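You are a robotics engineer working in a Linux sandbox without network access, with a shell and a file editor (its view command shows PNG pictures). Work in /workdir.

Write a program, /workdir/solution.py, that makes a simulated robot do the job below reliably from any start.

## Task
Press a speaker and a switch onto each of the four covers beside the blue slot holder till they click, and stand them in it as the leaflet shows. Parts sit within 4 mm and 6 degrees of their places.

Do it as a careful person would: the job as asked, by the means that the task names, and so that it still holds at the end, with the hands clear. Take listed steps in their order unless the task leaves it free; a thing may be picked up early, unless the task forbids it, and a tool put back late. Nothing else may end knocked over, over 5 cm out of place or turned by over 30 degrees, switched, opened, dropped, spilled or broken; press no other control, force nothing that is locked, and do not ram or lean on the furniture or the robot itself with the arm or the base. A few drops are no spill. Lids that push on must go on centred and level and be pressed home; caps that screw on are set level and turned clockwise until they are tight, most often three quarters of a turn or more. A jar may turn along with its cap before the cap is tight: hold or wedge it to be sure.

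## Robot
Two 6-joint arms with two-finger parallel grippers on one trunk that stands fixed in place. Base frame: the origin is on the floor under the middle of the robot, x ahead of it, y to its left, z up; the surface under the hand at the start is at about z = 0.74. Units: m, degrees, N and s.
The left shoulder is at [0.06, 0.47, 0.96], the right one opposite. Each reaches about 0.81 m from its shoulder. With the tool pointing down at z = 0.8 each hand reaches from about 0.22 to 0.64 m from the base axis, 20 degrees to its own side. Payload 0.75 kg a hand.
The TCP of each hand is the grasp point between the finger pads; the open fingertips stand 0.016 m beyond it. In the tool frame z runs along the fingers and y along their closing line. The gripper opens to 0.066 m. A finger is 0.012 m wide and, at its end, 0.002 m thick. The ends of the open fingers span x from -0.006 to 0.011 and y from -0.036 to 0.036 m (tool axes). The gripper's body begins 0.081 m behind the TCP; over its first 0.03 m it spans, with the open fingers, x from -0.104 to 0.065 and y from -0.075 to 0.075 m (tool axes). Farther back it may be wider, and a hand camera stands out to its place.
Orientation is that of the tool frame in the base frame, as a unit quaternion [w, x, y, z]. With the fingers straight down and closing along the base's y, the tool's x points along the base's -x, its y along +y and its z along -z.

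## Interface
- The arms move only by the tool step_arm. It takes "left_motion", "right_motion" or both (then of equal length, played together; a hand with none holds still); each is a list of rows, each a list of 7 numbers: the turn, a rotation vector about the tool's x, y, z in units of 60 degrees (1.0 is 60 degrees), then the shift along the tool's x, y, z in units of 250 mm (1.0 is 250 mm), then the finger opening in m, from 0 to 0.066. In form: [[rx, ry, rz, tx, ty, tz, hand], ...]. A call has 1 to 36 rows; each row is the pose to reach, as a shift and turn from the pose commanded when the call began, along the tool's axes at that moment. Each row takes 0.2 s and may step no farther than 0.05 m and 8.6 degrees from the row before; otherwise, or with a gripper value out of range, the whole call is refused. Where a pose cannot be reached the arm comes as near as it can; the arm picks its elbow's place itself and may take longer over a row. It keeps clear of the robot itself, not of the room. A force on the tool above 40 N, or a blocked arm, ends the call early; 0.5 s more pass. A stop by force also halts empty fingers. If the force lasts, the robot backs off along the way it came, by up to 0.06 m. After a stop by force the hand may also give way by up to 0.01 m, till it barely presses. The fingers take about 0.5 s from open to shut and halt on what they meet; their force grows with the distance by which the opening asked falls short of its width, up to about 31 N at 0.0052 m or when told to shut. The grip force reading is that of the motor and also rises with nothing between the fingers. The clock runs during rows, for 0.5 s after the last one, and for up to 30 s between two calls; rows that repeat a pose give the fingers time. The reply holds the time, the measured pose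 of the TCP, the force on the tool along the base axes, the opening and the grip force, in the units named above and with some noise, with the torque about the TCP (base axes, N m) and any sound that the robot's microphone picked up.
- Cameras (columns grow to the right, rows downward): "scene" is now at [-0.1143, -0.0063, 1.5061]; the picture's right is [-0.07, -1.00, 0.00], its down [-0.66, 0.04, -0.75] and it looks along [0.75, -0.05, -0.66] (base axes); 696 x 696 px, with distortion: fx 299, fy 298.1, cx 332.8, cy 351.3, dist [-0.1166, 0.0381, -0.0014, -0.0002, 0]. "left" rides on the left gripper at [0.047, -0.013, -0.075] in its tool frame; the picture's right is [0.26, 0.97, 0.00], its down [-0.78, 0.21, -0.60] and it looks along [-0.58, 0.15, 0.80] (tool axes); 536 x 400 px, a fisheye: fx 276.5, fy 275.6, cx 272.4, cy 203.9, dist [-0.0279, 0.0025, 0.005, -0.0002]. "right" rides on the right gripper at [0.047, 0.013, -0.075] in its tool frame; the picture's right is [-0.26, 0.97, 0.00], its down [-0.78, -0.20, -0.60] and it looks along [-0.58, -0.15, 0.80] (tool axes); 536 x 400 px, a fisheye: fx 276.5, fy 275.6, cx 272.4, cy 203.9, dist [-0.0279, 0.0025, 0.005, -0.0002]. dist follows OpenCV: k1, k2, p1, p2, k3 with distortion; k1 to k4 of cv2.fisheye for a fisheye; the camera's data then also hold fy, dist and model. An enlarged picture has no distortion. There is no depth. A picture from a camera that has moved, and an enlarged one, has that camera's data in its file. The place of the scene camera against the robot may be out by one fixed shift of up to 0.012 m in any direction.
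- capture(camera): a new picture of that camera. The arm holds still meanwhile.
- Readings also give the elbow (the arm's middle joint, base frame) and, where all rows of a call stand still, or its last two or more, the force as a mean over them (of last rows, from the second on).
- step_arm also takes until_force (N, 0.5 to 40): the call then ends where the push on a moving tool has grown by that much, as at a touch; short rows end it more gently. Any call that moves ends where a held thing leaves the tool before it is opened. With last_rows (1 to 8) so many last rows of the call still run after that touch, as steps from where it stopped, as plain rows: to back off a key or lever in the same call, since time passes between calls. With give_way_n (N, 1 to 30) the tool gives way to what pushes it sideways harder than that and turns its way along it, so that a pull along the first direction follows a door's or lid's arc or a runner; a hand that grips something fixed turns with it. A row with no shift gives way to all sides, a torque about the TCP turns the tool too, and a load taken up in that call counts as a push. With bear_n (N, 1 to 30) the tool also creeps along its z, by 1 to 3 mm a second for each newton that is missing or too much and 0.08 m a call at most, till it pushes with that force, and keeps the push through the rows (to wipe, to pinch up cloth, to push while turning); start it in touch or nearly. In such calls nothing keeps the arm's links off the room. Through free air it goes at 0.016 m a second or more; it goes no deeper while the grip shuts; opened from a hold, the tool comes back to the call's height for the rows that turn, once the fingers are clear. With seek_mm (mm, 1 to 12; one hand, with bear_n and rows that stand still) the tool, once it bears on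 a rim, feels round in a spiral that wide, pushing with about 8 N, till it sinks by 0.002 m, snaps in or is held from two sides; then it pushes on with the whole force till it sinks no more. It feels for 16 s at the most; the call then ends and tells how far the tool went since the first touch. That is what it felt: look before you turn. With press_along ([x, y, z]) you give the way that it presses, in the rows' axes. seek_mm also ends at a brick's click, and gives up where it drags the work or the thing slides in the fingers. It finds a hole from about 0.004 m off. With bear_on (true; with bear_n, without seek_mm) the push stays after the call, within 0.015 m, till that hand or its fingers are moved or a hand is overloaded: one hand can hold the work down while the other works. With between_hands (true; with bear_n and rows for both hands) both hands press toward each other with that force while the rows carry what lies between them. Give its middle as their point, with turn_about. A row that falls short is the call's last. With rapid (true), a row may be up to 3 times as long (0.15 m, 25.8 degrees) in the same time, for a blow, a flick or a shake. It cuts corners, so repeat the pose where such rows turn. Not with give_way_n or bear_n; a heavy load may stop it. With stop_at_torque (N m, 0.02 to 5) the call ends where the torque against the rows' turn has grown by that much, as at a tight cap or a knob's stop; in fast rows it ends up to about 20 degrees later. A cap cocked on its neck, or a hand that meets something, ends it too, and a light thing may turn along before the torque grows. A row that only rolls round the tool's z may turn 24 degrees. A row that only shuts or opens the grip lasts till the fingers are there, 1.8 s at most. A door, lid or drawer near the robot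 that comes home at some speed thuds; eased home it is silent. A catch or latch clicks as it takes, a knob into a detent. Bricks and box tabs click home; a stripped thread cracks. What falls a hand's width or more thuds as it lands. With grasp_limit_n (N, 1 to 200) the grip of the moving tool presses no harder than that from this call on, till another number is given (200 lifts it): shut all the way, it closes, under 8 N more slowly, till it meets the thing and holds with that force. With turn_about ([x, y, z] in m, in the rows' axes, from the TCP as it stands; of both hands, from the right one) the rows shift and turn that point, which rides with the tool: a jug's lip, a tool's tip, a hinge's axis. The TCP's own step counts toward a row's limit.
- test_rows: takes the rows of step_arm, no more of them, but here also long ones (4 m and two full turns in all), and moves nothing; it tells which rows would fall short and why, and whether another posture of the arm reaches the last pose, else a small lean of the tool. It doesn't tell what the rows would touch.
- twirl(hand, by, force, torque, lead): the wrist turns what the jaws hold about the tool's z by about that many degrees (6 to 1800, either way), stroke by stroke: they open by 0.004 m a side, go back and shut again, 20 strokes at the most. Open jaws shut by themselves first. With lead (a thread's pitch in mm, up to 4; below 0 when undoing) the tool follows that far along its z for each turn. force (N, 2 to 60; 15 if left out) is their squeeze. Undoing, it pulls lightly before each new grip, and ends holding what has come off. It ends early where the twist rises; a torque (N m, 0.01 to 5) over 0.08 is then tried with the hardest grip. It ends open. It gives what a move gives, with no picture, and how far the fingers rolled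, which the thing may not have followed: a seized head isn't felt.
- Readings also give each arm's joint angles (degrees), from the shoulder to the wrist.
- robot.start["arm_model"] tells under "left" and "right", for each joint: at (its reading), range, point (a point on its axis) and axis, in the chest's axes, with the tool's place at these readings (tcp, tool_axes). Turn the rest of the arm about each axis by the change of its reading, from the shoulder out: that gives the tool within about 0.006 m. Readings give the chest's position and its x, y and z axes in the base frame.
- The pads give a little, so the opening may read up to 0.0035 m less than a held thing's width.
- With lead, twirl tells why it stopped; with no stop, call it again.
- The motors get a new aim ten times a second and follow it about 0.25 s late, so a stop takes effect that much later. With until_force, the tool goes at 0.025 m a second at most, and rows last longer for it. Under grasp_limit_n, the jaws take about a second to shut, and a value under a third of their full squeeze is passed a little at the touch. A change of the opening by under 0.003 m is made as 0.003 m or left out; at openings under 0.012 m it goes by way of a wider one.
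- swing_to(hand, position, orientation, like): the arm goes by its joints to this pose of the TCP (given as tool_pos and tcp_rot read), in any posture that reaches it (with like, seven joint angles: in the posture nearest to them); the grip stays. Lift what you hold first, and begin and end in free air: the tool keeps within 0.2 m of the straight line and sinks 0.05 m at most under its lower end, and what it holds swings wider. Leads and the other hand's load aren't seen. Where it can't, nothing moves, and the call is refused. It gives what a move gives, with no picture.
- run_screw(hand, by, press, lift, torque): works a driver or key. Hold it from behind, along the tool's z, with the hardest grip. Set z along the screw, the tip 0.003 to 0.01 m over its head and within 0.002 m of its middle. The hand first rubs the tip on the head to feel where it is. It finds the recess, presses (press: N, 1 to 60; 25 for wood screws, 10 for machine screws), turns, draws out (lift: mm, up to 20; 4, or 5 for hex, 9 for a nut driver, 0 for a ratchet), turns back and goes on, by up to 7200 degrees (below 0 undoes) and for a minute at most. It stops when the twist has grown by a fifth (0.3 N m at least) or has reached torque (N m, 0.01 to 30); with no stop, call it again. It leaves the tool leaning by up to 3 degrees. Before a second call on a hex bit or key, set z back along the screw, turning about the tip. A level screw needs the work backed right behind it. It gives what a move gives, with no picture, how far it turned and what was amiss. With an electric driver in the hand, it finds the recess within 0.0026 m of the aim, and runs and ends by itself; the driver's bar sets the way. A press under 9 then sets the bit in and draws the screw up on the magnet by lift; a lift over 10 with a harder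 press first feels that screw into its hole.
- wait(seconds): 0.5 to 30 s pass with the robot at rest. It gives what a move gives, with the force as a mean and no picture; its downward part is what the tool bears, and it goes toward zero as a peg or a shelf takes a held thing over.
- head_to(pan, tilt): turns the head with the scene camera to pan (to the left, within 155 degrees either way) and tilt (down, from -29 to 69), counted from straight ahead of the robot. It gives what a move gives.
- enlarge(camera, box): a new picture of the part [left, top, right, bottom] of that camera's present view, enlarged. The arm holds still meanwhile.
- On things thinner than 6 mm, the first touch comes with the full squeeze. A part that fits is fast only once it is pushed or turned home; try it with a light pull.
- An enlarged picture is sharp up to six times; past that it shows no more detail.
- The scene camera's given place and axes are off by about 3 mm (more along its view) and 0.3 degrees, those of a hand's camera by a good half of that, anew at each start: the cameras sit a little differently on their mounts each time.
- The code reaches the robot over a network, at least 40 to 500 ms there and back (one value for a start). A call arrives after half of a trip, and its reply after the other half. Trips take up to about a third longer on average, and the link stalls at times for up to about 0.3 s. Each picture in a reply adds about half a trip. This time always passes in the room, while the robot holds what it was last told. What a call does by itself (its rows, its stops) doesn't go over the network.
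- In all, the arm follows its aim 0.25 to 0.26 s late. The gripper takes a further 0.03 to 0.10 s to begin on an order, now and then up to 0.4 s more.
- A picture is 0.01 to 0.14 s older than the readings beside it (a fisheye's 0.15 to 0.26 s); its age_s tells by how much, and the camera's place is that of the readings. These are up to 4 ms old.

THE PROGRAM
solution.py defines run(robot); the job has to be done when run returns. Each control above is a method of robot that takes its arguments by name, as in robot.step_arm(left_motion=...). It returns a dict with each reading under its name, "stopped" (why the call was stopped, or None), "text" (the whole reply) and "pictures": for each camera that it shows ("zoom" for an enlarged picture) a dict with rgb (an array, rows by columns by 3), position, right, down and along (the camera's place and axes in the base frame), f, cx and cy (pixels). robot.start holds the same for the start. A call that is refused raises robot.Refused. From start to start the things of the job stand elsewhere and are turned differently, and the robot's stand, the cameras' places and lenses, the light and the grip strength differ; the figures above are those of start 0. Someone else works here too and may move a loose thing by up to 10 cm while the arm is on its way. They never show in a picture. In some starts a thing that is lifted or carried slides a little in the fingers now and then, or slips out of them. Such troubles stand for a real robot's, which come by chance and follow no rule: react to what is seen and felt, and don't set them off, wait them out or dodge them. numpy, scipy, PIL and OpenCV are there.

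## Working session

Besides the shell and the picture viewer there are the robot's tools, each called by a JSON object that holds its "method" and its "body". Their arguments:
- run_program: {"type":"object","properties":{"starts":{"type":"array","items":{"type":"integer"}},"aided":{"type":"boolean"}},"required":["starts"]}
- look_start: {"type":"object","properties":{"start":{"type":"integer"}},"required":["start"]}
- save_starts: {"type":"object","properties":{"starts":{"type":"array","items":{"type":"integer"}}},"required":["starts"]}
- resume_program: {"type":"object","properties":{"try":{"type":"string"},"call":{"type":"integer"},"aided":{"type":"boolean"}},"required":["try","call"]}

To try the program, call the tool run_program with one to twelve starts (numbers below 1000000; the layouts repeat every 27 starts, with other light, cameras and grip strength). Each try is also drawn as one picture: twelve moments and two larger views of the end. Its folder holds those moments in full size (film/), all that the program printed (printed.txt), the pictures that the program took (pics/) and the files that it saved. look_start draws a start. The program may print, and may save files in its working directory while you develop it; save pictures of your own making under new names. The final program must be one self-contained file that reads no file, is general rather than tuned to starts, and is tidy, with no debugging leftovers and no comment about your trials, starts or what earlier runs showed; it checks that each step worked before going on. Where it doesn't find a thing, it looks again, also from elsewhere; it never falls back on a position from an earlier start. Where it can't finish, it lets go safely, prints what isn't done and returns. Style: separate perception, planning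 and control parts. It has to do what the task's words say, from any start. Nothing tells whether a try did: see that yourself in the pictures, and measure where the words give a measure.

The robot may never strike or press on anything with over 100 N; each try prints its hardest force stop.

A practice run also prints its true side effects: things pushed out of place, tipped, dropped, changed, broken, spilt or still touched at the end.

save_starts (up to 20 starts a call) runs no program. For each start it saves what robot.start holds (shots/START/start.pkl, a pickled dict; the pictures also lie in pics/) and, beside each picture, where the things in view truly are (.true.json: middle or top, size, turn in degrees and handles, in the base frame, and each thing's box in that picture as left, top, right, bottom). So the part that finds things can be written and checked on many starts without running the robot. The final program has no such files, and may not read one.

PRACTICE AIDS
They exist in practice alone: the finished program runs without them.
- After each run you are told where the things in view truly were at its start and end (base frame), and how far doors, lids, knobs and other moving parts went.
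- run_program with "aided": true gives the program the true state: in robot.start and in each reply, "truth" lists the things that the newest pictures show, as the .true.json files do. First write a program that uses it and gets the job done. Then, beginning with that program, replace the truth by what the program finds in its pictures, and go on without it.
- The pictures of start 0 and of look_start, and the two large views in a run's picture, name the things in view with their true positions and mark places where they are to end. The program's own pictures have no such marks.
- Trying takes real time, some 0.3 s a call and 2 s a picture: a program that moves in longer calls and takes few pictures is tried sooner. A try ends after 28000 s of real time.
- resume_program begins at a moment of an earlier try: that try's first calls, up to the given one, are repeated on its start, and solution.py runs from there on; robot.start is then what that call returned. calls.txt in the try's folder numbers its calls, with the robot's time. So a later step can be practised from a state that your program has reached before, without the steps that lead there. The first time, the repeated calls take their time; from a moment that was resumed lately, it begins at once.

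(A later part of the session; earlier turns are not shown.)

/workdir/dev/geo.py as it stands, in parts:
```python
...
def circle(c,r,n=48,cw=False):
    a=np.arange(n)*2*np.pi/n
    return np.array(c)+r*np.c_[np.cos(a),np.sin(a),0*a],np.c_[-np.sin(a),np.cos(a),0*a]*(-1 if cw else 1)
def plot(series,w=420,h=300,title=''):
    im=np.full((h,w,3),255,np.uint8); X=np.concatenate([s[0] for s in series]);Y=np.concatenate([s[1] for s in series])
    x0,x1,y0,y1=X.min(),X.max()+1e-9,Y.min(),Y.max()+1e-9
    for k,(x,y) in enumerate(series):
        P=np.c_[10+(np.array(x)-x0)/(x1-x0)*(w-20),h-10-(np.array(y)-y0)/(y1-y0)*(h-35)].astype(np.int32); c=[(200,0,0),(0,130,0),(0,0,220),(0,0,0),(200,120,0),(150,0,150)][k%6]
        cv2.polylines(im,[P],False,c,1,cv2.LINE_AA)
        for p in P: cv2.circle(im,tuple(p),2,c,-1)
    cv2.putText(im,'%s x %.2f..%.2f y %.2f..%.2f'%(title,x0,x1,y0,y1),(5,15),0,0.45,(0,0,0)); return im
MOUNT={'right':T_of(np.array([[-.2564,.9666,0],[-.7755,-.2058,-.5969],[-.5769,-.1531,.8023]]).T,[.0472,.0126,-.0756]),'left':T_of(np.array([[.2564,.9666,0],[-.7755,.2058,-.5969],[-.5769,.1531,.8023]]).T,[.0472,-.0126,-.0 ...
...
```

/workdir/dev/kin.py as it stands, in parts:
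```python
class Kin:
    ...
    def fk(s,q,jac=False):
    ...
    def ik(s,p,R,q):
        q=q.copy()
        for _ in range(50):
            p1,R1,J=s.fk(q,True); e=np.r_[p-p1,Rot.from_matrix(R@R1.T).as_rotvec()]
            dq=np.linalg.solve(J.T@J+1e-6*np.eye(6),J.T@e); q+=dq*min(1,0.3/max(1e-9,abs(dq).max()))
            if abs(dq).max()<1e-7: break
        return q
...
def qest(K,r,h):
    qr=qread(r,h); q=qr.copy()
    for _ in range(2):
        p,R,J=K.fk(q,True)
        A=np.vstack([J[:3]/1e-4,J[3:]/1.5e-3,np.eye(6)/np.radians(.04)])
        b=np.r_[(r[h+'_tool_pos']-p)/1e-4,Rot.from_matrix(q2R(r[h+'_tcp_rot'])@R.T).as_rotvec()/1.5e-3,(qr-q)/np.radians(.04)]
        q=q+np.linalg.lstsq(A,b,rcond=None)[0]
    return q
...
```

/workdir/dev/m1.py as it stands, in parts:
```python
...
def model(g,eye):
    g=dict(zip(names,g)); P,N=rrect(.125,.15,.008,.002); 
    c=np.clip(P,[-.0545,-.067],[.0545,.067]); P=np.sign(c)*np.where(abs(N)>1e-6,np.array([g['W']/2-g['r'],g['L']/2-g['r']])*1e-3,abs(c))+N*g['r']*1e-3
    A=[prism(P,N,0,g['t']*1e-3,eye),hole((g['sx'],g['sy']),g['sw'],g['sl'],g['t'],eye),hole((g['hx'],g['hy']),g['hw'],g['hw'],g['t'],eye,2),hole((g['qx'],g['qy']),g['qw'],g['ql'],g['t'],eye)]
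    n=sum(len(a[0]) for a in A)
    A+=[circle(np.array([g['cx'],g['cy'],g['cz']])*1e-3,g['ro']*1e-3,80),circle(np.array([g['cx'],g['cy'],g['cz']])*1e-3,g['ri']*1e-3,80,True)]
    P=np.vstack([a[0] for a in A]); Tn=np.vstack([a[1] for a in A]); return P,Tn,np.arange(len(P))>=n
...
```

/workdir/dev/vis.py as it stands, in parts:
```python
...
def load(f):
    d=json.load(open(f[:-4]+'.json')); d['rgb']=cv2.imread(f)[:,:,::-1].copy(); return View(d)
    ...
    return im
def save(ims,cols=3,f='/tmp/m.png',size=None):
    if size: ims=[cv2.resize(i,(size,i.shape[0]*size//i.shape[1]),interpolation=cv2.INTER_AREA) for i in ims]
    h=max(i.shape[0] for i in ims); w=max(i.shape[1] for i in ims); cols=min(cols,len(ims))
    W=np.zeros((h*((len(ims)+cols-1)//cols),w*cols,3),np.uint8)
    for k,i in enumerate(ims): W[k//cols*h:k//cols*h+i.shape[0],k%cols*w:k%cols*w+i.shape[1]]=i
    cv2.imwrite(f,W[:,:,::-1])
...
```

```bash
cd /workdir; cat > /tmp/a.py <<'E'
exec(open('dev/geo.py').read())
for run in ('007_start0','007_start27','007_start54','007_start81'):
  am,log=pickle.load(open('runs/%s/log.pkl'%run,'rb')); ims=[]
  for h in('left','right'):
    K=Kin(am[h]); E=[];Tq=[]
    for r in log[1:]:
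        if h not in r['path']: continue
        q=qest(K,r,h); c=K.ik(*r['cmd'][h],q); J=K.fk(q,True)[2]; E.append(np.degrees(c-q)); Tq.append(-J.T@np.r_[r[h+'_ft_force'],r[h+'_moment']])
    E=np.array(E);Tq=np.array(Tq)
    fit=[np.polyfit(E[:,j],Tq[:,j],1) for j in range(6)]
    print(run,h,'Nm/deg',np.array([f[0] for f in fit]),'e0',np.array([-f[1]/f[0] for f in fit]),'res Nm',np.array([np.std(Tq[:,j]-np.polyval(fit[j],E[:,j])) for j in range(6)]))
    if run=='007_start54':
        print(np.c_[E,Tq])
print(log[3]['text'])
E
python3 /tmp/a.py
```

```text
007_start0 left Nm/deg [ 0.7  -0.11  5.19  0.27  4.83 -0.  ] e0 [-0.1  -2.59  0.11 -0.09 -0.66  0.76] res Nm [0.22 0.31 0.59 0.1  0.56 0.04]
007_start0 right Nm/deg [ 3.21 -0.15  3.95  0.33  4.74  0.1 ] e0 [ 0.04 -2.36 -0.16  0.07 -0.42 -0.08] res Nm [0.33 0.65 1.43 0.12 1.33 0.02]
007_start27 left Nm/deg [0.43 1.58 2.96 0.46 1.53 0.1 ] e0 [ 0.08 -0.05  0.19 -0.08 -1.    0.12] res Nm [0.18 0.37 0.69 0.09 0.33 0.03]
007_start27 right Nm/deg [1.43 1.61 1.92 0.3  2.2  0.05] e0 [-0.05 -0.72  0.24  0.02 -0.85 -0.05] res Nm [0.32 0.76 1.21 0.13 0.71 0.02]
007_start54 left Nm/deg [ 0.59 -0.44  2.67 -0.06 -1.16  0.01] e0 [ 0.27 -2.02  0.15  0.28 -0.8  -1.01] res Nm [0.34 0.27 1.95 0.09 1.63 0.02]
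[[-0.07  0.45 -0.08  0.17 -0.75 -0.34 -0.04 -1.32 -3.24 -0.06 -2.16  0.01]
 [-0.18 -1.77  0.68  0.62 -1.23 -0.86 -0.12  0.18  2.91 -0.16  1.85  0.03]
 [ 0.05 -0.08  0.5   0.21 -0.81 -0.3  -0.78 -1.29 -2.94  0.09 -1.68  0.  ]
 [ 0.1   0.53 -0.51 -0.08 -0.4   0.25 -0.19 -1.   -3.09 -0.11 -2.17  0.03]
 [-0.25 -1.82  0.35  0.7  -0.74 -0.79  0.27 -0.14  2.63  0.02  1.6  -0.  ]
 [-0.08  0.07 -0.49 -0.14 -0.77  0.37 -0.23 -0.98 -2.44 -0.05 -1.32 -0.01]
 [ 0.48 -1.61  0.91  0.24 -0.66  0.28  0.57  0.1   2.6   0.15  1.79  0.01]
 [ 0.38  1.12 -1.47  0.09  0.01  0.56  0.07 -0.94 -3.28  0.06 -2.04  0.03]
 [ 0.12 -1.05 -0.03 -0.35  0.05  0.26 -0.34 -0.61  1.03  0.14  1.08 -0.02]
 [-0.1  -0.83  0.03 -1.37 -0.63  1.65 -0.55 -0.76  1.49  0.08  0.65  0.05]]
007_start54 right Nm/deg [ 0.2   0.04  2.42  0.2  -0.87  0.01] e0 [ 0.   12.82  0.27 -0.02 -0.83 -1.39] res Nm [0.34 0.8  1.52 0.15 1.37 0.03]
[[ 0.07  0.44 -0.58  0.02 -0.49  0.16 -0.24 -0.03 -2.1  -0.06 -1.78  0.04]
 [-0.14 -1.2   0.64 -0.19 -1.21  0.22 -0.24 -0.04  2.34 -0.07  1.42  0.02]
 [ 0.31 -0.91  0.55 -0.27 -0.6   0.34  0.34 -0.24  2.14  0.18  1.47 -0.04]
 [-0.11  0.89 -1.09 -0.36  0.1   0.35 -0.42 -1.26 -3.02 -0.22 -1.59  0.04]
 [ 0.41 -0.1   0.32 -0.47 -1.03  0.57 -0.16 -0.49 -2.48 -0.1  -1.9   0.01]
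 [ 0.08 -0.75 -0.18  0.38  0.24 -0.46  0.38 -0.53 -1.24  0.18 -0.61  0.01]
 [-0.23  0.03  0.29  0.4  -0.4   0.08 -0.1  -1.26 -2.98  0.12 -2.32  0.01]
 [ 0.02 -1.5   0.46 -0.23 -0.75  0.43 -0.5   0.05  2.51 -0.23  1.58  0.02]
 [ 0.12 -1.61  0.57 -0.13 -0.85 -0.01 -0.1  -0.2   1.72 -0.1   1.21 -0.02]
 [ 0.06 -0.77 -0.24 -0.2  -0.37  0.39  0.52 -1.37 -1.71 -0.28 -0.34 -0.  ]
 [-0.17  0.92 -1.28  0.34  0.44  0.24 -0.36 -1.04 -3.04 -0.07 -1.67  0.05]
 [-0.2   0.23  0.08 -0.28 -1.02 -0.14  0.67 -1.22 -3.02  0.25 -1.97  0.05]
 [ 0.01 -1.64 -0.69  0.21 -0.2  -0.02  0.26 -1.96 -1.1   0.12  0.18 -0.02]
 [ 0.02  0.93  0.5  -0.25 -0.57  0.39  0.15  1.33  0.98  0.1   0.21  0.03]
 [ 0.06 -1.13  0.95 -0.28 -0.31  0.68 -0.15  0.17  2.02 -0.02  1.38  0.03]]
007_start81 left Nm/deg [ 0.13 -0.44  4.71 -0.05 -1.28 -0.  ] e0 [ 0.51 -1.95  0.15  1.15 -0.73  4.76] res Nm [0.35 0.23 1.03 0.11 1.64 0.02]
007_start81 right Nm/deg [ 1.3   0.19  3.41  0.31 -0.64 -0.03] e0 [-0.05  1.8   0.23  0.14 -0.95  0.02] res Nm [0.24 0.64 1.32 0.12 1.4  0.03]
time: 7.6
left_tool_pos: [0.3004, 0.299, 0.9789]
left_tcp_rot: [-0.01, 0.0, 1.0, 0.007]
left_ft_force: [4.3, -3.8, 0.5]
left_mean force: [4.22, -3.31, 0.33]
left_moment: [0.08, 0.1, -0.01]
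left_opening: 0.066
left_grip_force: 0.1
left_joint angles: [35.4, -8.8, 0.0, 115.7, 0.1, 74.5, 35.4]
left_elbow: [0.07, 0.4629, 1.2659]
right_tool_pos: [0.3005, -0.2613, 0.8374]
right_tcp_rot: [-0.083, -0.495, 0.864, -0.044]
right_ft_force: [4.5, 2.8, -3.5]
right_mean force: [4.9, 3.81, -2.88]
right_moment: [0.11, -0.09, -0.06]
right_opening: 0.066
right_grip_force: 0.0
right_joint angles: [42.7, 14.4, 0.0, 117.9, -3.3, 58.2, -15.0]
right_elbow: [0.1571, -0.38, 1.2359]
right joints allow a turn about the tool's z of: [190.0, -160.0]
chest position: [0.0001, 0.0, 0.96]
chest axes: [[1.0, 0.0, 0.0], [0.0, 1.0, 0.0], [0.0, 0.0, 1.0]]
head pan, tilt: [-16.2, 55.4]
```

```bash
cd /workdir; cat > /tmp/a.py <<'E'
exec(open('dev/geo.py').read())
for h in('left','right'):
  D=[]
  for k,run in enumerate(('007_start0','007_start27','007_start54','007_start81')):
    am,log=pickle.load(open('runs/%s/log.pkl'%run,'rb')); K=Kin(am[h])
    for r in log[1:]:
        if h not in r['path']: continue
        q=qest(K,r,h); c=K.ik(*r['cmd'][h],q); J=K.fk(q,True)[2]
        D.append((k,np.degrees(c-q),J,np.r_[r.get(h+'_mean force',r[h+'_ft_force']),r[h+'_moment']],K.fk(q)[1]))
  for mode in (0,1):
    def f(x):
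        R=[]
        for k,e,J,w,Rm in D:
            e=e+np.degrees(np.linalg.solve(J,np.r_[x[13+3*k:16+3*k]*1e-3,0,0,0]))
            tau=x[:6]*e-x[6:12]
            if mode==0: F=-np.linalg.lstsq(J[:3].T,tau,rcond=None)[0]
            else:
                A=np.vstack([J.T,np.c_[np.zeros((3,3)),np.eye(3)*x[12]]]); F=-np.linalg.lstsq(A,np.r_[tau,0,0,0],rcond=None)[0][:3]
            R.append(F-w[:3])
        return np.array(R)
    x=least_squares(lambda x:np.r_[f(x).ravel(),x[13:]*.1,x[6:12]*.1],np.r_[1,1,1,.2,.5,.2,np.zeros(6),3,np.zeros(12)],loss='soft_l1').x
    r=f(x); print(h,mode,'K',x[:6],'b/K',x[6:12]/x[:6],x[12],'off',x[13:],'res',[r[[d[0]==k for d in D]].std(0) for k in range(4)])
E
python3 /tmp/a.py
```

```text
left 0 K [  0.02   0.6    4.76   0.82   1.27 -83.  ] b/K [47.33 -2.29 -2.16 -3.65 -0.34  0.  ] 338.76737936935604 off [30.38 23.98 12.37 51.48 49.8  14.08  6.1  -2.45 15.37  2.52 -5.51 16.02] res [array([1.14, 0.99, 0.74]), array([1.46, 1.41, 0.97]), array([2.65, 2.21, 1.09]), array([1.41, 2.26, 0.73])]
left 1 K [ 0.74  1.29  1.37  0.02 -0.65 -0.05] b/K [  0.51  -0.28  -0.7  -31.25   0.43  13.21] 0.002941273025178986 off [  3.2    0.42   4.31   1.92   2.88 -19.96   6.34   2.38   8.05   1.9   -0.7    2.06] res [array([1.13, 0.92, 0.62]), array([1.38, 1.32, 0.83]), array([1.79, 1.97, 0.8 ]), array([1.31, 1.53, 0.86])]
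right 0 K [   0.28    0.93    4.29    0.3     3.18 3694.33] b/K [-0.07  1.88 -1.87 -0.1   1.96  0.  ] -8020811214.086182 off [ 40.27 -44.65   8.79  52.45 -57.19  10.44   0.33   5.08   6.41   2.68   1.61   5.83] res [array([2.97, 2.22, 1.06]), array([3.01, 2.74, 1.16]), array([2.6 , 2.46, 1.53]), array([2.5 , 2.39, 1.49])]
right 1 K [ 0.6   1.2   3.11 -0.44  3.85 -1.39] b/K [-1.22  2.37 -1.44 -3.32  2.55 -0.17] 1.365208320411612 off [ 22.93 -25.66   5.67   6.48  -6.35  10.19   0.14   3.26   8.26   1.74   0.76   9.2 ] res [array([3.13, 2.25, 1.31]), array([2.96, 2.67, 1.13]), array([2.35, 2.29, 1.79]), array([2.17, 2.17, 1.46])]
```

```bash
mkdir -p /workdir/src; cd /workdir; cat > src/a_geometry.py <<'E'
"""Fits a speaker and a switch to each of four covers and stands the covers in the slot holder."""
import itertools

import cv2
import numpy as np
from scipy.ndimage import gaussian_filter1d, map_coordinates
from scipy.optimize import least_squares

# ======================================================================================
# Geometry. Lengths are in mm and angles in degrees; a pose is a 4 x 4 matrix.
# ======================================================================================

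TABLE = 740.0
SIDES = ("left", "right")


def rot(vector):
    return cv2.Rodrigues(np.radians(np.asarray(vector, float)))[0]


def rotvec(R):
    R = R[:3, :3]
    w = np.array([R[2, 1] - R[1, 2], R[0, 2] - R[2, 0], R[1, 0] - R[0, 1]]) / 2
    s, c = np.linalg.norm(w), (np.trace(R) - 1) / 2
    if c < -0.99:
        return np.degrees(cv2.Rodrigues(np.ascontiguousarray(R))[0].ravel())
    return np.degrees(w * (np.arctan2(s, c) / s if s > 1e-12 else 1.0))


def pose(R=None, p=(0, 0, 0)):
    T = np.eye(4)
    if R is not None:
        T[:3, :3] = R[:3, :3]
    T[:3, 3] = p
    return T


def shift(x=0.0, y=0.0, z=0.0):
    return pose(None, (x, y, z))


def turn(x=0.0, y=0.0, z=0.0):
    return pose(rot((x, y, z)))


def step(x):
    return pose(rot(x[3:6]), x[:3])


def unstep(T):
    return np.r_[T[:3, 3], rotvec(T)]


def inv(T):
    return pose(T[:3, :3].T, -T[:3, :3].T @ T[:3, 3])


def apply(T, points):
    return np.asarray(points, float) @ T[:3, :3].T + T[:3, 3]


def blend(A, B, t):
    return pose(A[:3, :3] @ rot(t * rotvec(inv(A) @ B)), (1 - t) * A[:3, 3] + t * B[:3, 3])


def gap(A, B):
    """Distance and angle between two poses."""
    return np.linalg.norm(A[:3, 3] - B[:3, 3]), np.linalg.norm(rotvec(inv(A) @ B))


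def unit(v):
    return v / (np.linalg.norm(v, axis=-1, keepdims=True) + 1e-12)


def square_up(M):
    u, _, vt = np.linalg.svd(np.asarray(M, float))
    return u @ vt


def flat(x, y, yaw, z=TABLE):
    return shift(x, y, z) @ turn(z=yaw)


def yaw_of(T):
    return np.degrees(np.arctan2(T[1, 0], T[0, 0]))


def wrap(angle):
    return (angle + 180.0) % 360.0 - 180.0


def from_quaternion(q):
    q = unit(np.asarray(q, float))
    return rot(unit(q[1:]) * 2 * np.degrees(np.arctan2(np.linalg.norm(q[1:]), q[0])))


def to_quaternion(T):
    v = np.radians(rotvec(T))
    half = np.linalg.norm(v) / 2
    return [float(np.cos(half))] + [float(a) for a in unit(v) * np.sin(half)]


DOWN = turn(y=180)


def aim(p, yaw=0.0, lean=0.0):
    """Tool pose at p, fingers down, turned by yaw and leaning so that the fingers point ahead."""
    return shift(*p) @ turn(z=yaw) @ turn(y=-lean) @ DOWN


class Chain:
    """Kinematics of one six-joint arm."""
    USED = [0, 1, 3, 4, 5, 6]

    def __init__(self, model, chest):
        chest = 1000 * np.asarray(chest, float)
        self.at = np.array(model["at"], float)[self.USED]
        self.limits = np.array(model["range"], float)[self.USED]
        self.points = 1000 * np.array(model["point"], float)[self.USED] + chest
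        self.axes = unit(np.array(model["axis"], float)[self.USED])
        self.tool = pose(square_up(np.array(model["tool_axes"]).T), 1000 * np.array(model["tcp"]) + chest)

    def joints(self, q):
        """The tool's pose, and each joint's axis and a point on it."""
        T, axes, points = np.eye(4), [], []
        for axis, point, angle in zip(self.axes, self.points, q - self.at):
            axes.append(T[:3, :3] @ axis)
            points.append(apply(T, point))
            R = rot(axis * angle)
            T = T @ pose(R, point - R @ point)
        return T @ self.tool, np.array(axes), np.array(points)

    def forward(self, q):
        return self.joints(q)[0]

    def jacobian(self, q):
        T, axes, points = self.joints(q)
        return T, np.vstack([np.radians(np.cross(axes, T[:3, 3] - points)).T, axes.T])

    def inverse(self, target, q):
        """Joint angles for a pose, nearest to q; None where it is out of reach."""
        q = np.array(q, float)
        for _ in range(40):
            T, J = self.jacobian(q)
            error = np.r_[target[:3, 3] - T[:3, 3], rotvec(target[:3, :3] @ T[:3, :3].T)]
            if np.abs(error).max() < 1e-3:
                return q
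            change = np.linalg.solve(J.T @ J + 1e-4 * np.eye(6), J.T @ error)
            q += change * min(1.0, 20 / np.abs(change).max())
        return None

    def room(self, q):
        """Degrees left to the nearest joint limit."""
        return np.minimum(q - self.limits[:, 0], self.limits[:, 1] - q).min()

E
cat > dev/ctl0.py <<'E'
import pickle,os
np.set_printoptions(precision=2,suppress=True,linewidth=200)
def startno(): return int(os.getcwd().split('start')[-1])
class Arm:
    def __init__(s,robot,h,log):
        s.robot=robot; s.h=h; s.chain=Chain(robot.start['arm_model'][h],robot.start['chest position']); s.log=log
        s.read(robot.start); s.opening=66.; s.cmd=s.chain.forward(s.q); s.c=s.q.copy()
        s.bias=np.array([0,-.4,0,0,-.6,0]); s.slack=np.array([.15,1.25,.42,.08,.1,.05])
    def read(s,r):
        h=s.h; s.r=r; s.T=pose(from_quaternion(r[h+'_tcp_rot']),1000*np.array(r[h+'_tool_pos'])); qr=np.array(r[h+'_joint angles'])[Chain.USED]
        T,J=s.chain.jacobian(qr); w=np.array([10,10,10,12,12,12])
        e=np.r_[s.T[:3,3]-T[:3,3],rotvec(s.T[:3,:3]@T[:3,:3].T)]
        s.q=qr+np.linalg.lstsq(np.vstack([J*w[:,None],np.eye(6)*25]),np.r_[e*w,np.zeros(6)],rcond=None)[0]
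        s.F=np.array(r.get(h+'_mean force',r[h+'_ft_force']))
    def swing(s,T,like=None):
        kw={} if like is None else dict(like=[float(a) for a in np.insert(like,2,0)])
        r=s.robot.swing_to(hand=s.h,position=[float(a) for a in T[:3,3]/1000],orientation=to_quaternion(T),**kw); s.read(r); s.cmd=T; s.c=s.chain.inverse(T,s.q)
        s.rec('swing'); return r
    def rec(s,tag,**k): s.log.append(dict(tag=tag,h=s.h,q=s.q.copy(),c=s.c.copy(),T=s.T,cmd=s.cmd,F=s.F,r={a:b for a,b in s.r.items() if a!='pictures'},**k))
    def play(s,C,tag='play',**kw):
        Ts=[s.chain.forward(c) for c in C]; I=inv(s.cmd)
        rows=[[float(a) for a in np.r_[rotvec(I@T)/60,(I@T)[:3,3]/250,s.opening/1000]] for T in Ts]
        if not any(k in kw for k in('bear_n','give_way_n','until_force')): kw['rapid']=True
        r=s.robot.step_arm(**{s.h+'_motion':rows},**kw); s.read(r); s.cmd=Ts[-1]; s.c=np.array(C[-1]); s.rec(tag,C=np.array(C),kw=kw); return r
    def go(s,T,v=50,w=15,wig=1.5,hold=1,tag='go',**kw):
        T0=s.chain.forward(s.q); d,a=gap(T0,T); n=int(np.ceil(max(d/v,a/w,1e-3)))
        ts=list(np.arange(1,n+1)/n)
        if d/n>8 or a/n>3: ts=ts[:-1]+[1-.35/n,1-.08/n,1]
        q=s.q; side=np.zeros(6); C=[]
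        for t in ts:
            q1=s.chain.inverse(blend(T0,T,t),q); dq=q1-q; q=q1
            side=np.where(abs(dq)>.02,np.sign(dq),side); C.append(q+s.bias+side*s.slack)
        W=np.array([0,0,0,0,0,wig]); last=C.pop()
        C+=[last+W*(-1)**(hold-i) *-1 for i in range(hold+1)]+[q+s.bias+W,q+s.bias]
        r=s.play(C,tag,**kw); s.log[-1].update(goal=q,side=side); return r
E
cat > dev/x1.py <<'E'
def run(robot):
    log=[]; A={h:Arm(robot,h,log) for h in SIDES}; L,R=A['left'],A['right']; job=startno()%27; rng=np.random.default_rng(startno())
    def pic(a,box=None):
        r=robot.capture(camera=a.h) if box is None else robot.enlarge(camera=a.h,box=box)
        log[-1].setdefault('pics',[]).append(r['pictures'][a.h if box is None else 'zoom'])
    L.swing(aim([330,280,950])); R.swing(aim([330,-280,950]))
    if job==1:
        for a,T in((L,aim([360,220,860])),(R,aim([420,-100,820],0,-15))):
            a.go(T); q0=a.c.copy(); amp=np.array([.8,-2,1.2,1,1,1]); W=np.array([0,0,0,0,0,2.])
            a.play([q0-amp]*3)
            for t in np.r_[np.linspace(-1,1,25)[1:],np.linspace(1,-1,25)[1:]]: a.play([q0+amp*t+W,q0+amp*t],'ramp')
    if job in(2,3):
        for a,P in((L,[380,100,830]),(R,[380,-60,830])):
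            for i in range(9):
                T=aim(P+rng.normal(size=3)*[40,30,10],rng.uniform(-50,50),rng.uniform(-10,15))
                for k in range(4): a.go(T,hold=job-1,tag='go%d'%k)
            a.go(aim([330,280*np.sign(P[1]),950]))
    if job==4:
        a=L; a.opening=0; a.go(aim([420,450,800])); a.go(aim([420,450,800]))
        for a,P in((L,[400,470]),(R,[300,-100])):
            a.opening=0; a.go(aim(P+[790])); a.go(aim(P+[770])); c0=a.c.copy(); T0=a.cmd
            for z in list(range(4,70,4))+[40,20,0]:
                c=a.chain.inverse(shift(z=-z)@T0,c0); r=a.play([c,c,c],'press')
                if r['stopped']: print(z,r['text']); break
            a.play([a.chain.inverse(shift(z=20)@a.cmd,a.c)]*2,'up')
            a.swing(aim(P+[830])); a.go(aim(P+[775]))
            r=a.play([a.chain.inverse(shift(z=-z)@a.cmd,a.c) for z in range(4,60,4)],'until',until_force=8); print(r['stopped'])
            a.play([a.c]*3,'still'); a.play([a.chain.inverse(shift(z=30)@a.cmd,a.c)]*2,'up')
            a.swing(aim(P+[830])); a.go(aim(P+[765]))
            r=a.play([a.c]*15,'bear',bear_n=15); print(r['text'][:400])
            a.play([a.c]*3,'still'); a.play([a.chain.inverse(shift(z=30)@a.cmd,a.c)]*2,'up')
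            a.swing(aim([330,280*np.sign(P[1]),950]))
    if job==0:
        for p,y,t in [([380,-80,860],0,0),([380,-200,870],90,0),([520,-240,880],0,10),([360,-20,840],90,10),([360,-100,840],40,-25),([450,-200,860],-70,0),([330,-150,900],0,30),([400,-120,880],140,0),([400,-250,830],-20,-25)]:
            R.go(aim(p,y,t)); pic(R); pic(R,[130,10,430,310])
        R.go(aim([400,-250,950],0,60))
        for o in(66,45,27,8,0):
            R.opening=o; R.play([R.c]*5); pic(R,[130,50,430,350]); pic(R,[215,115,335,235])
        R.opening=66; R.go(aim([330,-330,950]))
        for p,y,t in [([360,20,860],-60,0),([360,50,840],-90,15),([330,0,840],-20,0),([380,0,840],-60,25),([350,0,880],30,0),([350,0,880],-140,0),([330,0,840],-50,-15),([300,100,900],-50,40)]:
            L.go(aim(p,y,t)); pic(L); pic(L,[130,10,430,310])
        L.go(aim([400,250,950],0,60))
        for o in(66,45,27,8,0):
            L.opening=o; L.play([L.c]*5); pic(L,[130,50,430,350]); pic(L,[215,115,335,235])
    pickle.dump((robot.start['arm_model'],log),open('log.pkl','wb'))
E
cat src/a_geometry.py dev/ctl0.py dev/x1.py > solution.py; python3 -c "
import json
for s in (4,):
    for t in json.load(open('shots/%d/pics/000_scene.true.json'%s))['things']: print(t['name'],t['centre'],t['yaw'])"
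```

```text
bare safe cover [0.355, -0.11, 0.749] -90.0
bare safe cover [0.367, -0.264, 0.749] -176.0
bare safe cover [0.598, -0.097, 0.749] -7.0
bare safe cover [0.553, -0.299, 0.749] -27.0
green safe speaker [0.368, 0.103, 0.756] -89.0
silver power switch [0.254, 0.133, 0.743] -35.0
green safe speaker [0.369, 0.067, 0.756] -89.0
silver power switch [0.29, 0.142, 0.743] -130.0
green safe speaker [0.369, 0.031, 0.756] -89.0
silver power switch [0.265, 0.036, 0.743] -163.0
green safe speaker [0.37, -0.005, 0.756] -89.0
silver power switch [0.32, 0.044, 0.749] -92.0
white parts board [0.347, 0.049, 0.747] -89.0
grey tray [0.365, 0.255, 0.751] -90.0
green test cell [0.61, 0.29, 0.765] -90.0
green test cell [0.565, 0.38, 0.765] -90.0
```

View /workdir/shots/4/pics/000_scene.png

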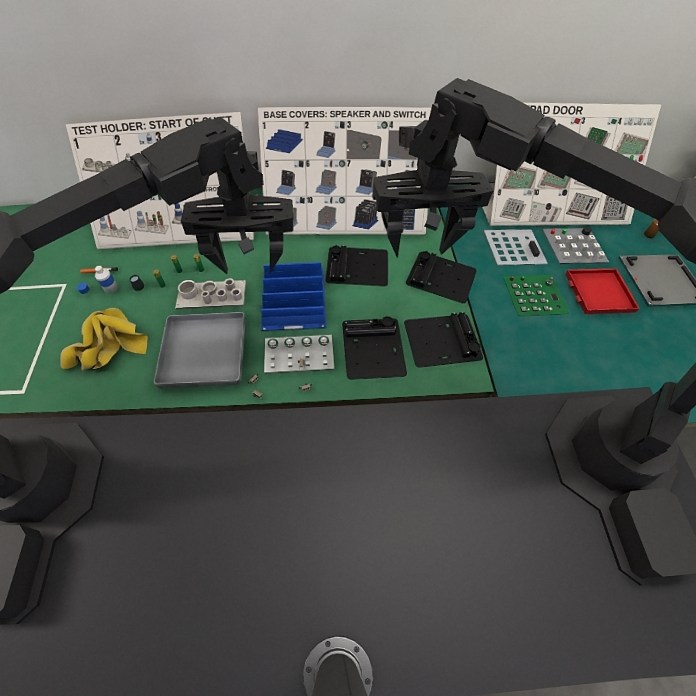

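```bash
cd /workdir; sed -i 's/a=L; a.opening=0; a.go(aim(\[420,450,800\])); a.go(aim(\[420,450,800\]))/pass/; s/((L,\[400,470\]),(R,\[300,-100\]))/((L,[255,-30]),(R,[480,-100]))/' dev/x1.py; cat src/a_geometry.py dev/ctl0.py dev/x1.py > solution.py
```

```text
(no output)
```

{"method": "run_program", "body": {"starts": [0,27,1,2,3,4]}}

```text
start 0: the program ran to its end; ended at 86 s after 86 calls; force stops 0; side effects: none; picture: runs/008_start0/film.png
truly, at the start (base frame, m): bare safe cover middle [0.399, -0.056, 0.749], turned -87.0 degrees; bare safe cover middle [0.402, -0.232, 0.749], turned -159.0 degrees; bare safe cover middle [0.603, -0.055, 0.749], turned -84.0 degrees; bare safe cover middle [0.626, -0.212, 0.749], turned -93.0 degrees; green safe speaker middle [0.4, 0.172, 0.756], turned -90.0 degrees; silver power switch middle [0.307, 0.181, 0.743], turned -80.0 degrees; green safe speaker middle [0.4, 0.136, 0.756], turned -90.0 degrees; silver power switch middle [0.302, 0.112, 0.743], turned 73.0 degrees; green safe speaker middle [0.4, 0.1, 0.756], turned -90.0 degrees; silver power switch middle [0.302, 0.053, 0.743], turned 77.0 degrees; green safe speaker middle [0.4, 0.064, 0.756], turned -90.0 degrees; silver power switch middle [0.358, 0.064, 0.757], turned -90.0 degrees; white parts board middle [0.378, 0.118, 0.747], turned -90.0 degrees; grey tray middle [0.415, 0.305, 0.751], turned -90.0 degrees
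truly, at the end (base frame, m): bare safe cover middle [0.399, -0.056, 0.749], turned -87.0 degrees; bare safe cover middle [0.402, -0.232, 0.749], turned -159.0 degrees; bare safe cover middle [0.603, -0.055, 0.749], turned -84.0 degrees; bare safe cover middle [0.626, -0.212, 0.749], turned -93.0 degrees; green safe speaker middle [0.4, 0.172, 0.756], turned -90.0 degrees; silver power switch middle [0.307, 0.181, 0.743], turned -80.0 degrees; green safe speaker middle [0.4, 0.136, 0.756], turned -90.0 degrees; silver power switch middle [0.302, 0.112, 0.743], turned 73.0 degrees; green safe speaker middle [0.4, 0.1, 0.756], turned -90.0 degrees; silver power switch middle [0.302, 0.053, 0.743], turned 77.0 degrees; green safe speaker middle [0.4, 0.064, 0.756], turned -90.0 degrees; silver power switch middle [0.358, 0.064, 0.757], turned -90.0 degrees; grey tray middle [0.415, 0.305, 0.751], turned -90.0 degrees; white parts board middle [0.378, 0.118, 0.747], turned -90.0 degrees; green circuit board middle [0.535, -0.467, 0.752], turned -90.0 degrees; green test cell middle [0.66, 0.34, 0.765], turned -90.0 degrees

start 27: the program ran to its end; ended at 85 s after 86 calls; force stops 0; side effects: none; picture: runs/008_start27/film.png
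truly, at the start (base frame, m): bare safe cover middle [0.399, -0.056, 0.749], turned -87.0 degrees; bare safe cover middle [0.402, -0.232, 0.749], turned -159.0 degrees; bare safe cover middle [0.603, -0.055, 0.749], turned -84.0 degrees; bare safe cover middle [0.626, -0.212, 0.749], turned -93.0 degrees; green safe speaker middle [0.4, 0.172, 0.756], turned -90.0 degrees; silver power switch middle [0.307, 0.181, 0.743], turned -80.0 degrees; green safe speaker middle [0.4, 0.136, 0.756], turned -90.0 degrees; silver power switch middle [0.302, 0.112, 0.743], turned 73.0 degrees; green safe speaker middle [0.4, 0.1, 0.756], turned -90.0 degrees; silver power switch middle [0.302, 0.053, 0.743], turned 77.0 degrees; green safe speaker middle [0.4, 0.064, 0.756], turned -90.0 degrees; silver power switch middle [0.358, 0.064, 0.757], turned -90.0 degrees; white parts board middle [0.378, 0.118, 0.747], turned -90.0 degrees; grey tray middle [0.415, 0.305, 0.751], turned -90.0 degrees
truly, at the end (base frame, m): bare safe cover middle [0.399, -0.056, 0.749], turned -87.0 degrees; bare safe cover middle [0.402, -0.232, 0.749], turned -159.0 degrees; bare safe cover middle [0.603, -0.055, 0.749], turned -84.0 degrees; bare safe cover middle [0.626, -0.212, 0.749], turned -93.0 degrees; green safe speaker middle [0.4, 0.172, 0.756], turned -90.0 degrees; silver power switch middle [0.307, 0.181, 0.743], turned -80.0 degrees; green safe speaker middle [0.4, 0.136, 0.756], turned -90.0 degrees; silver power switch middle [0.302, 0.112, 0.743], turned 73.0 degrees; green safe speaker middle [0.4, 0.1, 0.756], turned -90.0 degrees; silver power switch middle [0.302, 0.053, 0.743], turned 77.0 degrees; green safe speaker middle [0.4, 0.064, 0.756], turned -90.0 degrees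; silver power switch middle [0.358, 0.064, 0.757], turned -90.0 degrees; grey tray middle [0.415, 0.305, 0.751], turned -90.0 degrees; white parts board middle [0.378, 0.118, 0.747], turned -90.0 degrees; green circuit board middle [0.535, -0.467, 0.752], turned -90.0 degrees; green test cell middle [0.66, 0.34, 0.765], turned -90.0 degrees

start 1: the program ran to its end; ended at 125 s after 102 calls; force stops 0; side effects: none; picture: runs/008_start1/film.png
truly, at the start (base frame, m): bare safe cover middle [0.417, -0.116, 0.749], turned -85.0 degrees; bare safe cover middle [0.413, -0.292, 0.749], turned -70.0 degrees; bare safe cover middle [0.599, -0.071, 0.749], turned -10.0 degrees; bare safe cover middle [0.643, -0.284, 0.749], turned -44.0 degrees; green safe speaker middle [0.403, 0.166, 0.756], turned -86.0 degrees; silver power switch middle [0.332, 0.141, 0.747], turned -150.0 degrees; green safe speaker middle [0.406, 0.13, 0.756], turned -86.0 degrees; silver power switch middle [0.297, 0.098, 0.743], turned -163.0 degrees; green safe speaker middle [0.408, 0.094, 0.756], turned -86.0 degrees; silver power switch middle [0.337, -0.014, 0.743], turned -168.0 degrees; green safe speaker middle [0.411, 0.058, 0.756], turned -86.0 degrees; silver power switch middle [0.369, 0.056, 0.757], turned -86.0 degrees; white parts board middle [0.385, 0.111, 0.747], turned -86.0 degrees; grey tray middle [0.415, 0.305, 0.751], turned -90.0 degrees
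truly, at the end (base frame, m): bare safe cover middle [0.417, -0.116, 0.749], turned -85.0 degrees; bare safe cover middle [0.413, -0.292, 0.749], turned -70.0 degrees; bare safe cover middle [0.599, -0.071, 0.749], turned -10.0 degrees; bare safe cover middle [0.643, -0.284, 0.749], turned -44.0 degrees; green safe speaker middle [0.403, 0.166, 0.756], turned -86.0 degrees; silver power switch middle [0.332, 0.141, 0.747], turned -150.0 degrees; green safe speaker middle [0.406, 0.13, 0.756], turned -86.0 degrees; silver power switch middle [0.297, 0.098, 0.743], turned -163.0 degrees; green safe speaker middle [0.408, 0.094, 0.756], turned -86.0 degrees; silver power switch middle [0.337, -0.014, 0.743], turned -168.0 degrees; green safe speaker middle [0.411, 0.058, 0.756], turned -86.0 degrees; silver power switch middle [0.369, 0.056, 0.757], turned -86.0 degrees; grey tray middle [0.415, 0.305, 0.751], turned -90.0 degrees; white parts board middle [0.385, 0.111, 0.747], turned -86.0 degrees; green test cell middle [0.66, 0.34, 0.765], turned -90.0 degrees; yellow cloth middle [0.452, 0.537, 0.756], its own corners [[0.421, 0.619, 0.741], [0.372, 0.531, 0.76], [0.416, 0.433, 0.741], [0.537, 0.543, 0.741]], 30% lying open

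start 2: the program crashed; ended at 88 s after 47 calls; force stops 0; side effects: none; picture: runs/008_start2/film.png
truly, at the start (base frame, m): bare safe cover middle [0.394, -0.043, 0.749], turned -89.0 degrees; bare safe cover middle [0.387, -0.255, 0.749], turned -165.0 degrees; bare safe cover middle [0.572, -0.051, 0.749], turned -87.0 degrees; bare safe cover middle [0.587, -0.21, 0.749], turned 0.0 degrees; green safe speaker middle [0.4, 0.169, 0.756], turned -91.0 degrees; silver power switch middle [0.311, 0.18, 0.743], turned -82.0 degrees; green safe speaker middle [0.399, 0.133, 0.756], turned -91.0 degrees; silver power switch middle [0.357, 0.133, 0.757], turned -91.0 degrees; green safe speaker middle [0.399, 0.097, 0.756], turned -91.0 degrees; silver power switch middle [0.3, 0.056, 0.743], turned 90.0 degrees; green safe speaker middle [0.398, 0.061, 0.756], turned -91.0 degrees; silver power switch middle [0.318, 0.111, 0.743], turned 51.0 degrees; white parts board middle [0.377, 0.115, 0.747], turned -91.0 degrees; grey tray middle [0.415, 0.305, 0.751], turned -90.0 degrees
truly, at the end (base frame, m): bare safe cover middle [0.394, -0.043, 0.749], turned -89.0 degrees; bare safe cover middle [0.387, -0.255, 0.749], turned -165.0 degrees; bare safe cover middle [0.572, -0.051, 0.749], turned -87.0 degrees; bare safe cover middle [0.587, -0.21, 0.749], turned 0.0 degrees; green safe speaker middle [0.4, 0.169, 0.756], turned -91.0 degrees; silver power switch middle [0.311, 0.18, 0.743], turned -82.0 degrees; green safe speaker middle [0.399, 0.133, 0.756], turned -91.0 degrees; silver power switch middle [0.357, 0.133, 0.757], turned -91.0 degrees; green safe speaker middle [0.399, 0.097, 0.756], turned -91.0 degrees; silver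 power switch middle [0.3, 0.056, 0.743], turned 90.0 degrees; green safe speaker middle [0.398, 0.061, 0.756], turned -91.0 degrees; silver power switch middle [0.318, 0.111, 0.743], turned 51.0 degrees; grey tray middle [0.415, 0.305, 0.751], turned -90.0 degrees; white parts board middle [0.377, 0.115, 0.747], turned -91.0 degrees; yellow cloth middle [0.452, 0.537, 0.756], its own corners [[0.421, 0.619, 0.741], [0.372, 0.531, 0.76], [0.416, 0.433, 0.741], [0.537, 0.543, 0.741]], 30% lying open; green test cell middle [0.66, 0.34, 0.765], turned -90.0 degrees
Traceback (most recent call last):
  File "solution.py", line 206, in run
    for k in range(4): a.go(T,hold=job-1,tag='go%d'%k)
                       ~~~~^^^^^^^^^^^^^^^^^^^^^^^^^^^
  File "solution.py", line 186, in go
    q1=s.chain.inverse(blend(T0,T,t),q); dq=q1-q; q=q1
                                            ~~^~
TypeError: unsupported operand type(s) for -: 'NoneType' and 'float'

start 3: the program crashed; ended at 3 s after 2 calls; force stops 0; side effects: none; picture: runs/008_start3/film.png
truly, at the start (base frame, m): bare safe cover middle [0.398, 0.041, 0.749], turned -95.0 degrees; bare safe cover middle [0.405, -0.115, 0.749], turned -90.0 degrees; bare safe cover middle [0.604, 0.04, 0.749], turned -92.0 degrees; bare safe cover middle [0.585, -0.115, 0.749], turned -90.0 degrees; green safe speaker middle [0.417, 0.274, 0.756], turned -94.0 degrees; silver power switch middle [0.362, 0.286, 0.749], turned 83.0 degrees; green safe speaker middle [0.415, 0.238, 0.756], turned -94.0 degrees; silver power switch middle [0.31, 0.25, 0.743], turned 16.0 degrees; green safe speaker middle [0.412, 0.202, 0.756], turned -94.0 degrees; silver power switch middle [0.31, 0.144, 0.743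], turned 17.0 degrees; green safe speaker middle [0.409, 0.166, 0.756], turned -94.0 degrees; silver power switch middle [0.305, 0.2, 0.743], turned 156.0 degrees; white parts board middle [0.391, 0.221, 0.747], turned -94.0 degrees; grey tray middle [0.415, 0.405, 0.751], turned -90.0 degrees; green test cell middle [0.66, 0.44, 0.765], turned -90.0 degrees; green test cell middle [0.615, 0.53, 0.765], turned -90.0 degrees
truly, at the end (base frame, m): bare safe cover middle [0.398, 0.041, 0.749], turned -95.0 degrees; bare safe cover middle [0.405, -0.115, 0.749], turned -90.0 degrees; bare safe cover middle [0.604, 0.04, 0.749], turned -92.0 degrees; bare safe cover middle [0.585, -0.115, 0.749], turned -90.0 degrees; green safe speaker middle [0.417, 0.274, 0.756], turned -94.0 degrees; silver power switch middle [0.362, 0.286, 0.749], turned 83.0 degrees; green safe speaker middle [0.415, 0.238, 0.756], turned -94.0 degrees; silver power switch middle [0.31, 0.25, 0.743], turned 16.0 degrees; green safe speaker middle [0.412, 0.202, 0.756], turned -94.0 degrees; silver power switch middle [0.31, 0.144, 0.743], turned 17.0 degrees; green safe speaker middle [0.409, 0.166, 0.756], turned -94.0 degrees; silver power switch middle [0.305, 0.2, 0.743], turned 156.0 degrees; white parts board middle [0.391, 0.221, 0.747], turned -94.0 degrees; grey tray middle [0.415, 0.405, 0.751], turned -90.0 degrees; green circuit board middle [0.535, -0.367, 0.752], turned -90.0 degrees; red door shell middle [0.535, -0.534, 0.748], turned -90.0 degrees
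Traceback (most recent call last):
  File "solution.py", line 206, in run
    for k in range(4): a.go(T,hold=job-1,tag='go%d'%k)
                       ~~~~^^^^^^^^^^^^^^^^^^^^^^^^^^^
  File "solution.py", line 186, in go
    q1=s.chain.inverse(blend(T0,T,t),q); dq=q1-q; q=q1
                                            ~~^~
TypeError: unsupported operand type(s) for -: 'NoneType' and 'float'

start 4: the program crashed; ended at 35 s after 25 calls; force stops 1, the hardest at 40 N; side effects: none; picture: runs/008_start4/film.png
truly, at the start (base frame, m): bare safe cover middle [0.355, -0.11, 0.749], turned -90.0 degrees; bare safe cover middle [0.367, -0.264, 0.749], turned -176.0 degrees; bare safe cover middle [0.598, -0.097, 0.749], turned -7.0 degrees; bare safe cover middle [0.553, -0.299, 0.749], turned -27.0 degrees; green safe speaker middle [0.368, 0.103, 0.756], turned -89.0 degrees; silver power switch middle [0.254, 0.133, 0.743], turned -35.0 degrees; green safe speaker middle [0.369, 0.067, 0.756], turned -89.0 degrees; silver power switch middle [0.29, 0.142, 0.743], turned -130.0 degrees; green safe speaker middle [0.369, 0.031, 0.756], turned -89.0 degrees; silver power switch middle [0.265, 0.036, 0.743], turned -163.0 degrees; green safe speaker middle [0.37, -0.005, 0.756], turned -89.0 degrees; silver power switch middle [0.32, 0.044, 0.749], turned -92.0 degrees; white parts board middle [0.347, 0.049, 0.747], turned -89.0 degrees; grey tray middle [0.365, 0.255, 0.751], turned -90.0 degrees; green test cell middle [0.61, 0.29, 0.765], turned -90.0 degrees; green test cell middle [0.565, 0.38, 0.765], turned -90.0 degrees
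truly, at the end (base frame, m): bare safe cover middle [0.355, -0.11, 0.749], turned -90.0 degrees; bare safe cover middle [0.367, -0.264, 0.749], turned -176.0 degrees; bare safe cover middle [0.598, -0.097, 0.749], turned -7.0 degrees; bare safe cover middle [0.553, -0.299, 0.749], turned -27.0 degrees; green safe speaker middle [0.368, 0.103, 0.756], turned -89.0 degrees; silver power switch middle [0.254, 0.133, 0.743], turned -35.0 degrees; green safe speaker middle [0.369, 0.067, 0.756], turned -89.0 degrees; silver power switch middle [0.29, 0.142, 0.743], turned -130.0 degrees; green safe speaker middle [0.369, 0.031, 0.756], turned -89.0 degrees; silver power switch middle [0.265, 0.036, 0.743], turned -163.0 degrees; green safe speaker middle [0.37, -0.005, 0.756], turned -89.0 degrees; silver power switch middle [0.32, 0.044, 0.749], turned -92.0 degrees; white parts board middle [0.347, 0.049, 0.747], turned -89.0 degrees; grey tray middle [0.365, 0.255, 0.751], turned -90.0 degrees; green circuit board middle [0.485, -0.517, 0.752], turned -90.0 degrees
36 time: 19.2
left_tool_pos: [0.2557, -0.0325, 0.7557]
left_tcp_rot: [0.001, 0.002, 1.0, -0.007]
left_ft_force: [-0.9, 1.8, -0.6]
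left_mean force: [-8.22, 21.25, 30.66]
left_moment: [-0.08, -0.09, -0.02]
left_opening: 0.0
left_grip_force: 0.0
left_joint angles: [68.6, 51.9, 0.0, 66.6, 0.3, 60.8, 68.3]
left_elbow: [0.159, 0.216, 1.0981]
right_tool_pos: [0.3284, -0.2808, 0.9418]
right_tcp_rot: [-0.011, 0.0, 1.0, -0.009]
right_ft_force: [-2.4, -0.3, -1.5]
right_mean force: [1.64, 1.54, -1.03]
right_moment: [0.07, -0.14, 0.02]
right_opening: 0.066
right_grip_force: 0.0
right_joint angles: [35.2, -0.1, 0.0, 113.4, 0.0, 68.4, 35.1]
right_elbow: [0.108, -0.436, 1.2601]
left joints allow a turn about the tool's z of: [240.0, -100.0]
chest position: [0.0001, -0.0001, 0.9601]
chest axes: [[1.0, 0.0, 0.0], [0.0, 1.0, 0.0], [0.0, 0.0, 1.0]]
head pan, tilt: [-3.1, 57.0]
stops so far: 1, the hardest at 40 N
stopped in row 3 (left hand): the force on the tool passed its limit at 40 N (the readings are from after the stop); the commanded pose is now the measured one
stopped in row 7 (left hand): the force on the tool changed by as much as was asked; the commanded pose now lies on the row's line, as far along as the tool got
time: 33.1
left_tool_pos: [0.2542, -0.0283, 0.7557]
left_tcp_rot: [0.0, 0.003, 1.0, 0.002]
left_ft_force: [-5.4, 13.6, 16.3]
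left_mean force: [-4.08, 10.52, 15.48]
left_moment: [0.44, 0.28, -0.12]
left_opening: 0.0
left_grip_force: 0.0
left_joint angles: [68.7, 51.7, 0.0, 67.0, 0.0, 61.6, 68.4]
left_elbow: [0.1591, 0.2159, 1.0989]
right_tool_pos: [0.329, -0.2807, 0.9423]
right_tcp_rot: [-0.012, 0.
Traceback (most recent call last):
  File "solution.py", line 222, in run
    a.swing(aim([330,280*np.sign(P[1]),950]))
    ~~~~~~~^^^^^^^^^^^^^^^^^^^^^^^^^^^^^^^^^^
  File "solution.py", line 172, in swing
    r=s.robot.swing_to(hand=s.h,position=[float(a) for a in T[:3,3]/1000],orientation=to_quaternion(T),**kw); s.read(r); s.cmd=T; s.c=s.chain.inverse(T,s.q)
Refused: it found no way there; nothing moved
```

```bash
cd /workdir; head -c 1500 runs/008_start4/calls.txt; ls runs/008_start4; cat > dev/lib.py <<'E'
import pickle,glob,json,sys,os,time
for _f in sorted(glob.glob('/workdir/src/*.py')): exec(compile(open(_f).read(),_f,'exec'))
np.set_printoptions(precision=2,suppress=True,linewidth=220)
def plot(series,w=400,h=300,title=''):
    im=np.full((h,w,3),255,np.uint8); X=np.concatenate([s[0] for s in series]);Y=np.concatenate([s[1] for s in series])
    x0,x1,y0,y1=X.min(),X.max()+1e-9,Y.min(),Y.max()+1e-9
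    for k,(x,y) in enumerate(series):
        P=np.c_[10+(np.array(x)-x0)/(x1-x0)*(w-20),h-10-(np.array(y)-y0)/(y1-y0)*(h-35)].astype(np.int32); c=[(200,0,0),(0,130,0),(0,0,220),(0,0,0),(200,120,0),(150,0,150)][k%6]
        cv2.polylines(im,[P],False,c,1,cv2.LINE_AA)
        for p in P: cv2.circle(im,tuple(p),2,c,-1)
    cv2.putText(im,'%s x %.2f..%.2f y %.2f..%.2f'%(title,x0,x1,y0,y1),(5,15),0,0.45,(0,0,0)); return im
def save(ims,cols=3,f='/tmp/m.png',size=None):
    if size: ims=[cv2.resize(i,(size,i.shape[0]*size//i.shape[1]),interpolation=cv2.INTER_AREA) for i in ims]
    h=max(i.shape[0] for i in ims); w=max(i.shape[1] for i in ims); cols=min(cols,len(ims))
    W=np.zeros((h*((len(ims)+cols-1)//cols),w*cols,3),np.uint8)
    for k,i in enumerate(ims): W[k//cols*h:k//cols*h+i.shape[0],k%cols*w:k%cols*w+i.shape[1]]=i
    cv2.imwrite(f,W[:,:,::-1])
def bright(rgb,g=1.8): return (255*np.clip(rgb/255.*g,0,1)**.7).astype(np.uint8)
def dots(im,pts,col=(255,0,0),scale=1,r=10):
    for p in pts:
        if np.all(abs(p)<3000): cv2.circle(im,tuple(int(x) for x in ((p+.5)*scale-.5)*16),r,col,-1,cv2.LINE_AA,4)
    return im
def picture(f):
    d=json.load(open(f[:-4]+'.json')); d['rgb']=cv2.imread(f)[:,:,::-1].copy(); return d
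E
cat > /tmp/a.py <<'E'
exec(open('dev/lib.py').read())
am,log=pickle.load(open('runs/008_start1/log.pkl','rb')); ims=[]
for h in SIDES:
    C=np.array([l['c'] for l in log if l['h']==h and l['tag']=='ramp']);Q=np.array([l['q'] for l in log if l['h']==h and l['tag']=='ramp'])
    for j in range(6): ims.append(plot([(C[:,j],C[:,j]-Q[:,j])],title=h[0]+' c-q vs c J%d'%(j+1),h=240))
save(ims,3)
E
python3 /tmp/a.py
```

```text
1 1.6 s swing_to
2 3.1 s swing_to
3 6.3 s step_arm
4 8.1 s step_arm
5 9.3 s step_arm
6 10.7 s step_arm
7 11.8 s step_arm
8 13.0 s step_arm
9 14.2 s step_arm
10 15.3 s step_arm
11 16.5 s step_arm
12 17.7 s step_arm
13 19.2 s step_arm
14 20.1 s step_arm
15 21.1 s swing_to
16 22.8 s step_arm
17 24.7 s step_arm
18 25.9 s step_arm
19 26.9 s step_arm
20 27.7 s swing_to
21 29.5 s step_arm
22 33.1 s step_arm
23 34.3 s step_arm
24 35.2 s step_arm
calls.txt
film
film.png
pics
printed.txt
solution.py
```

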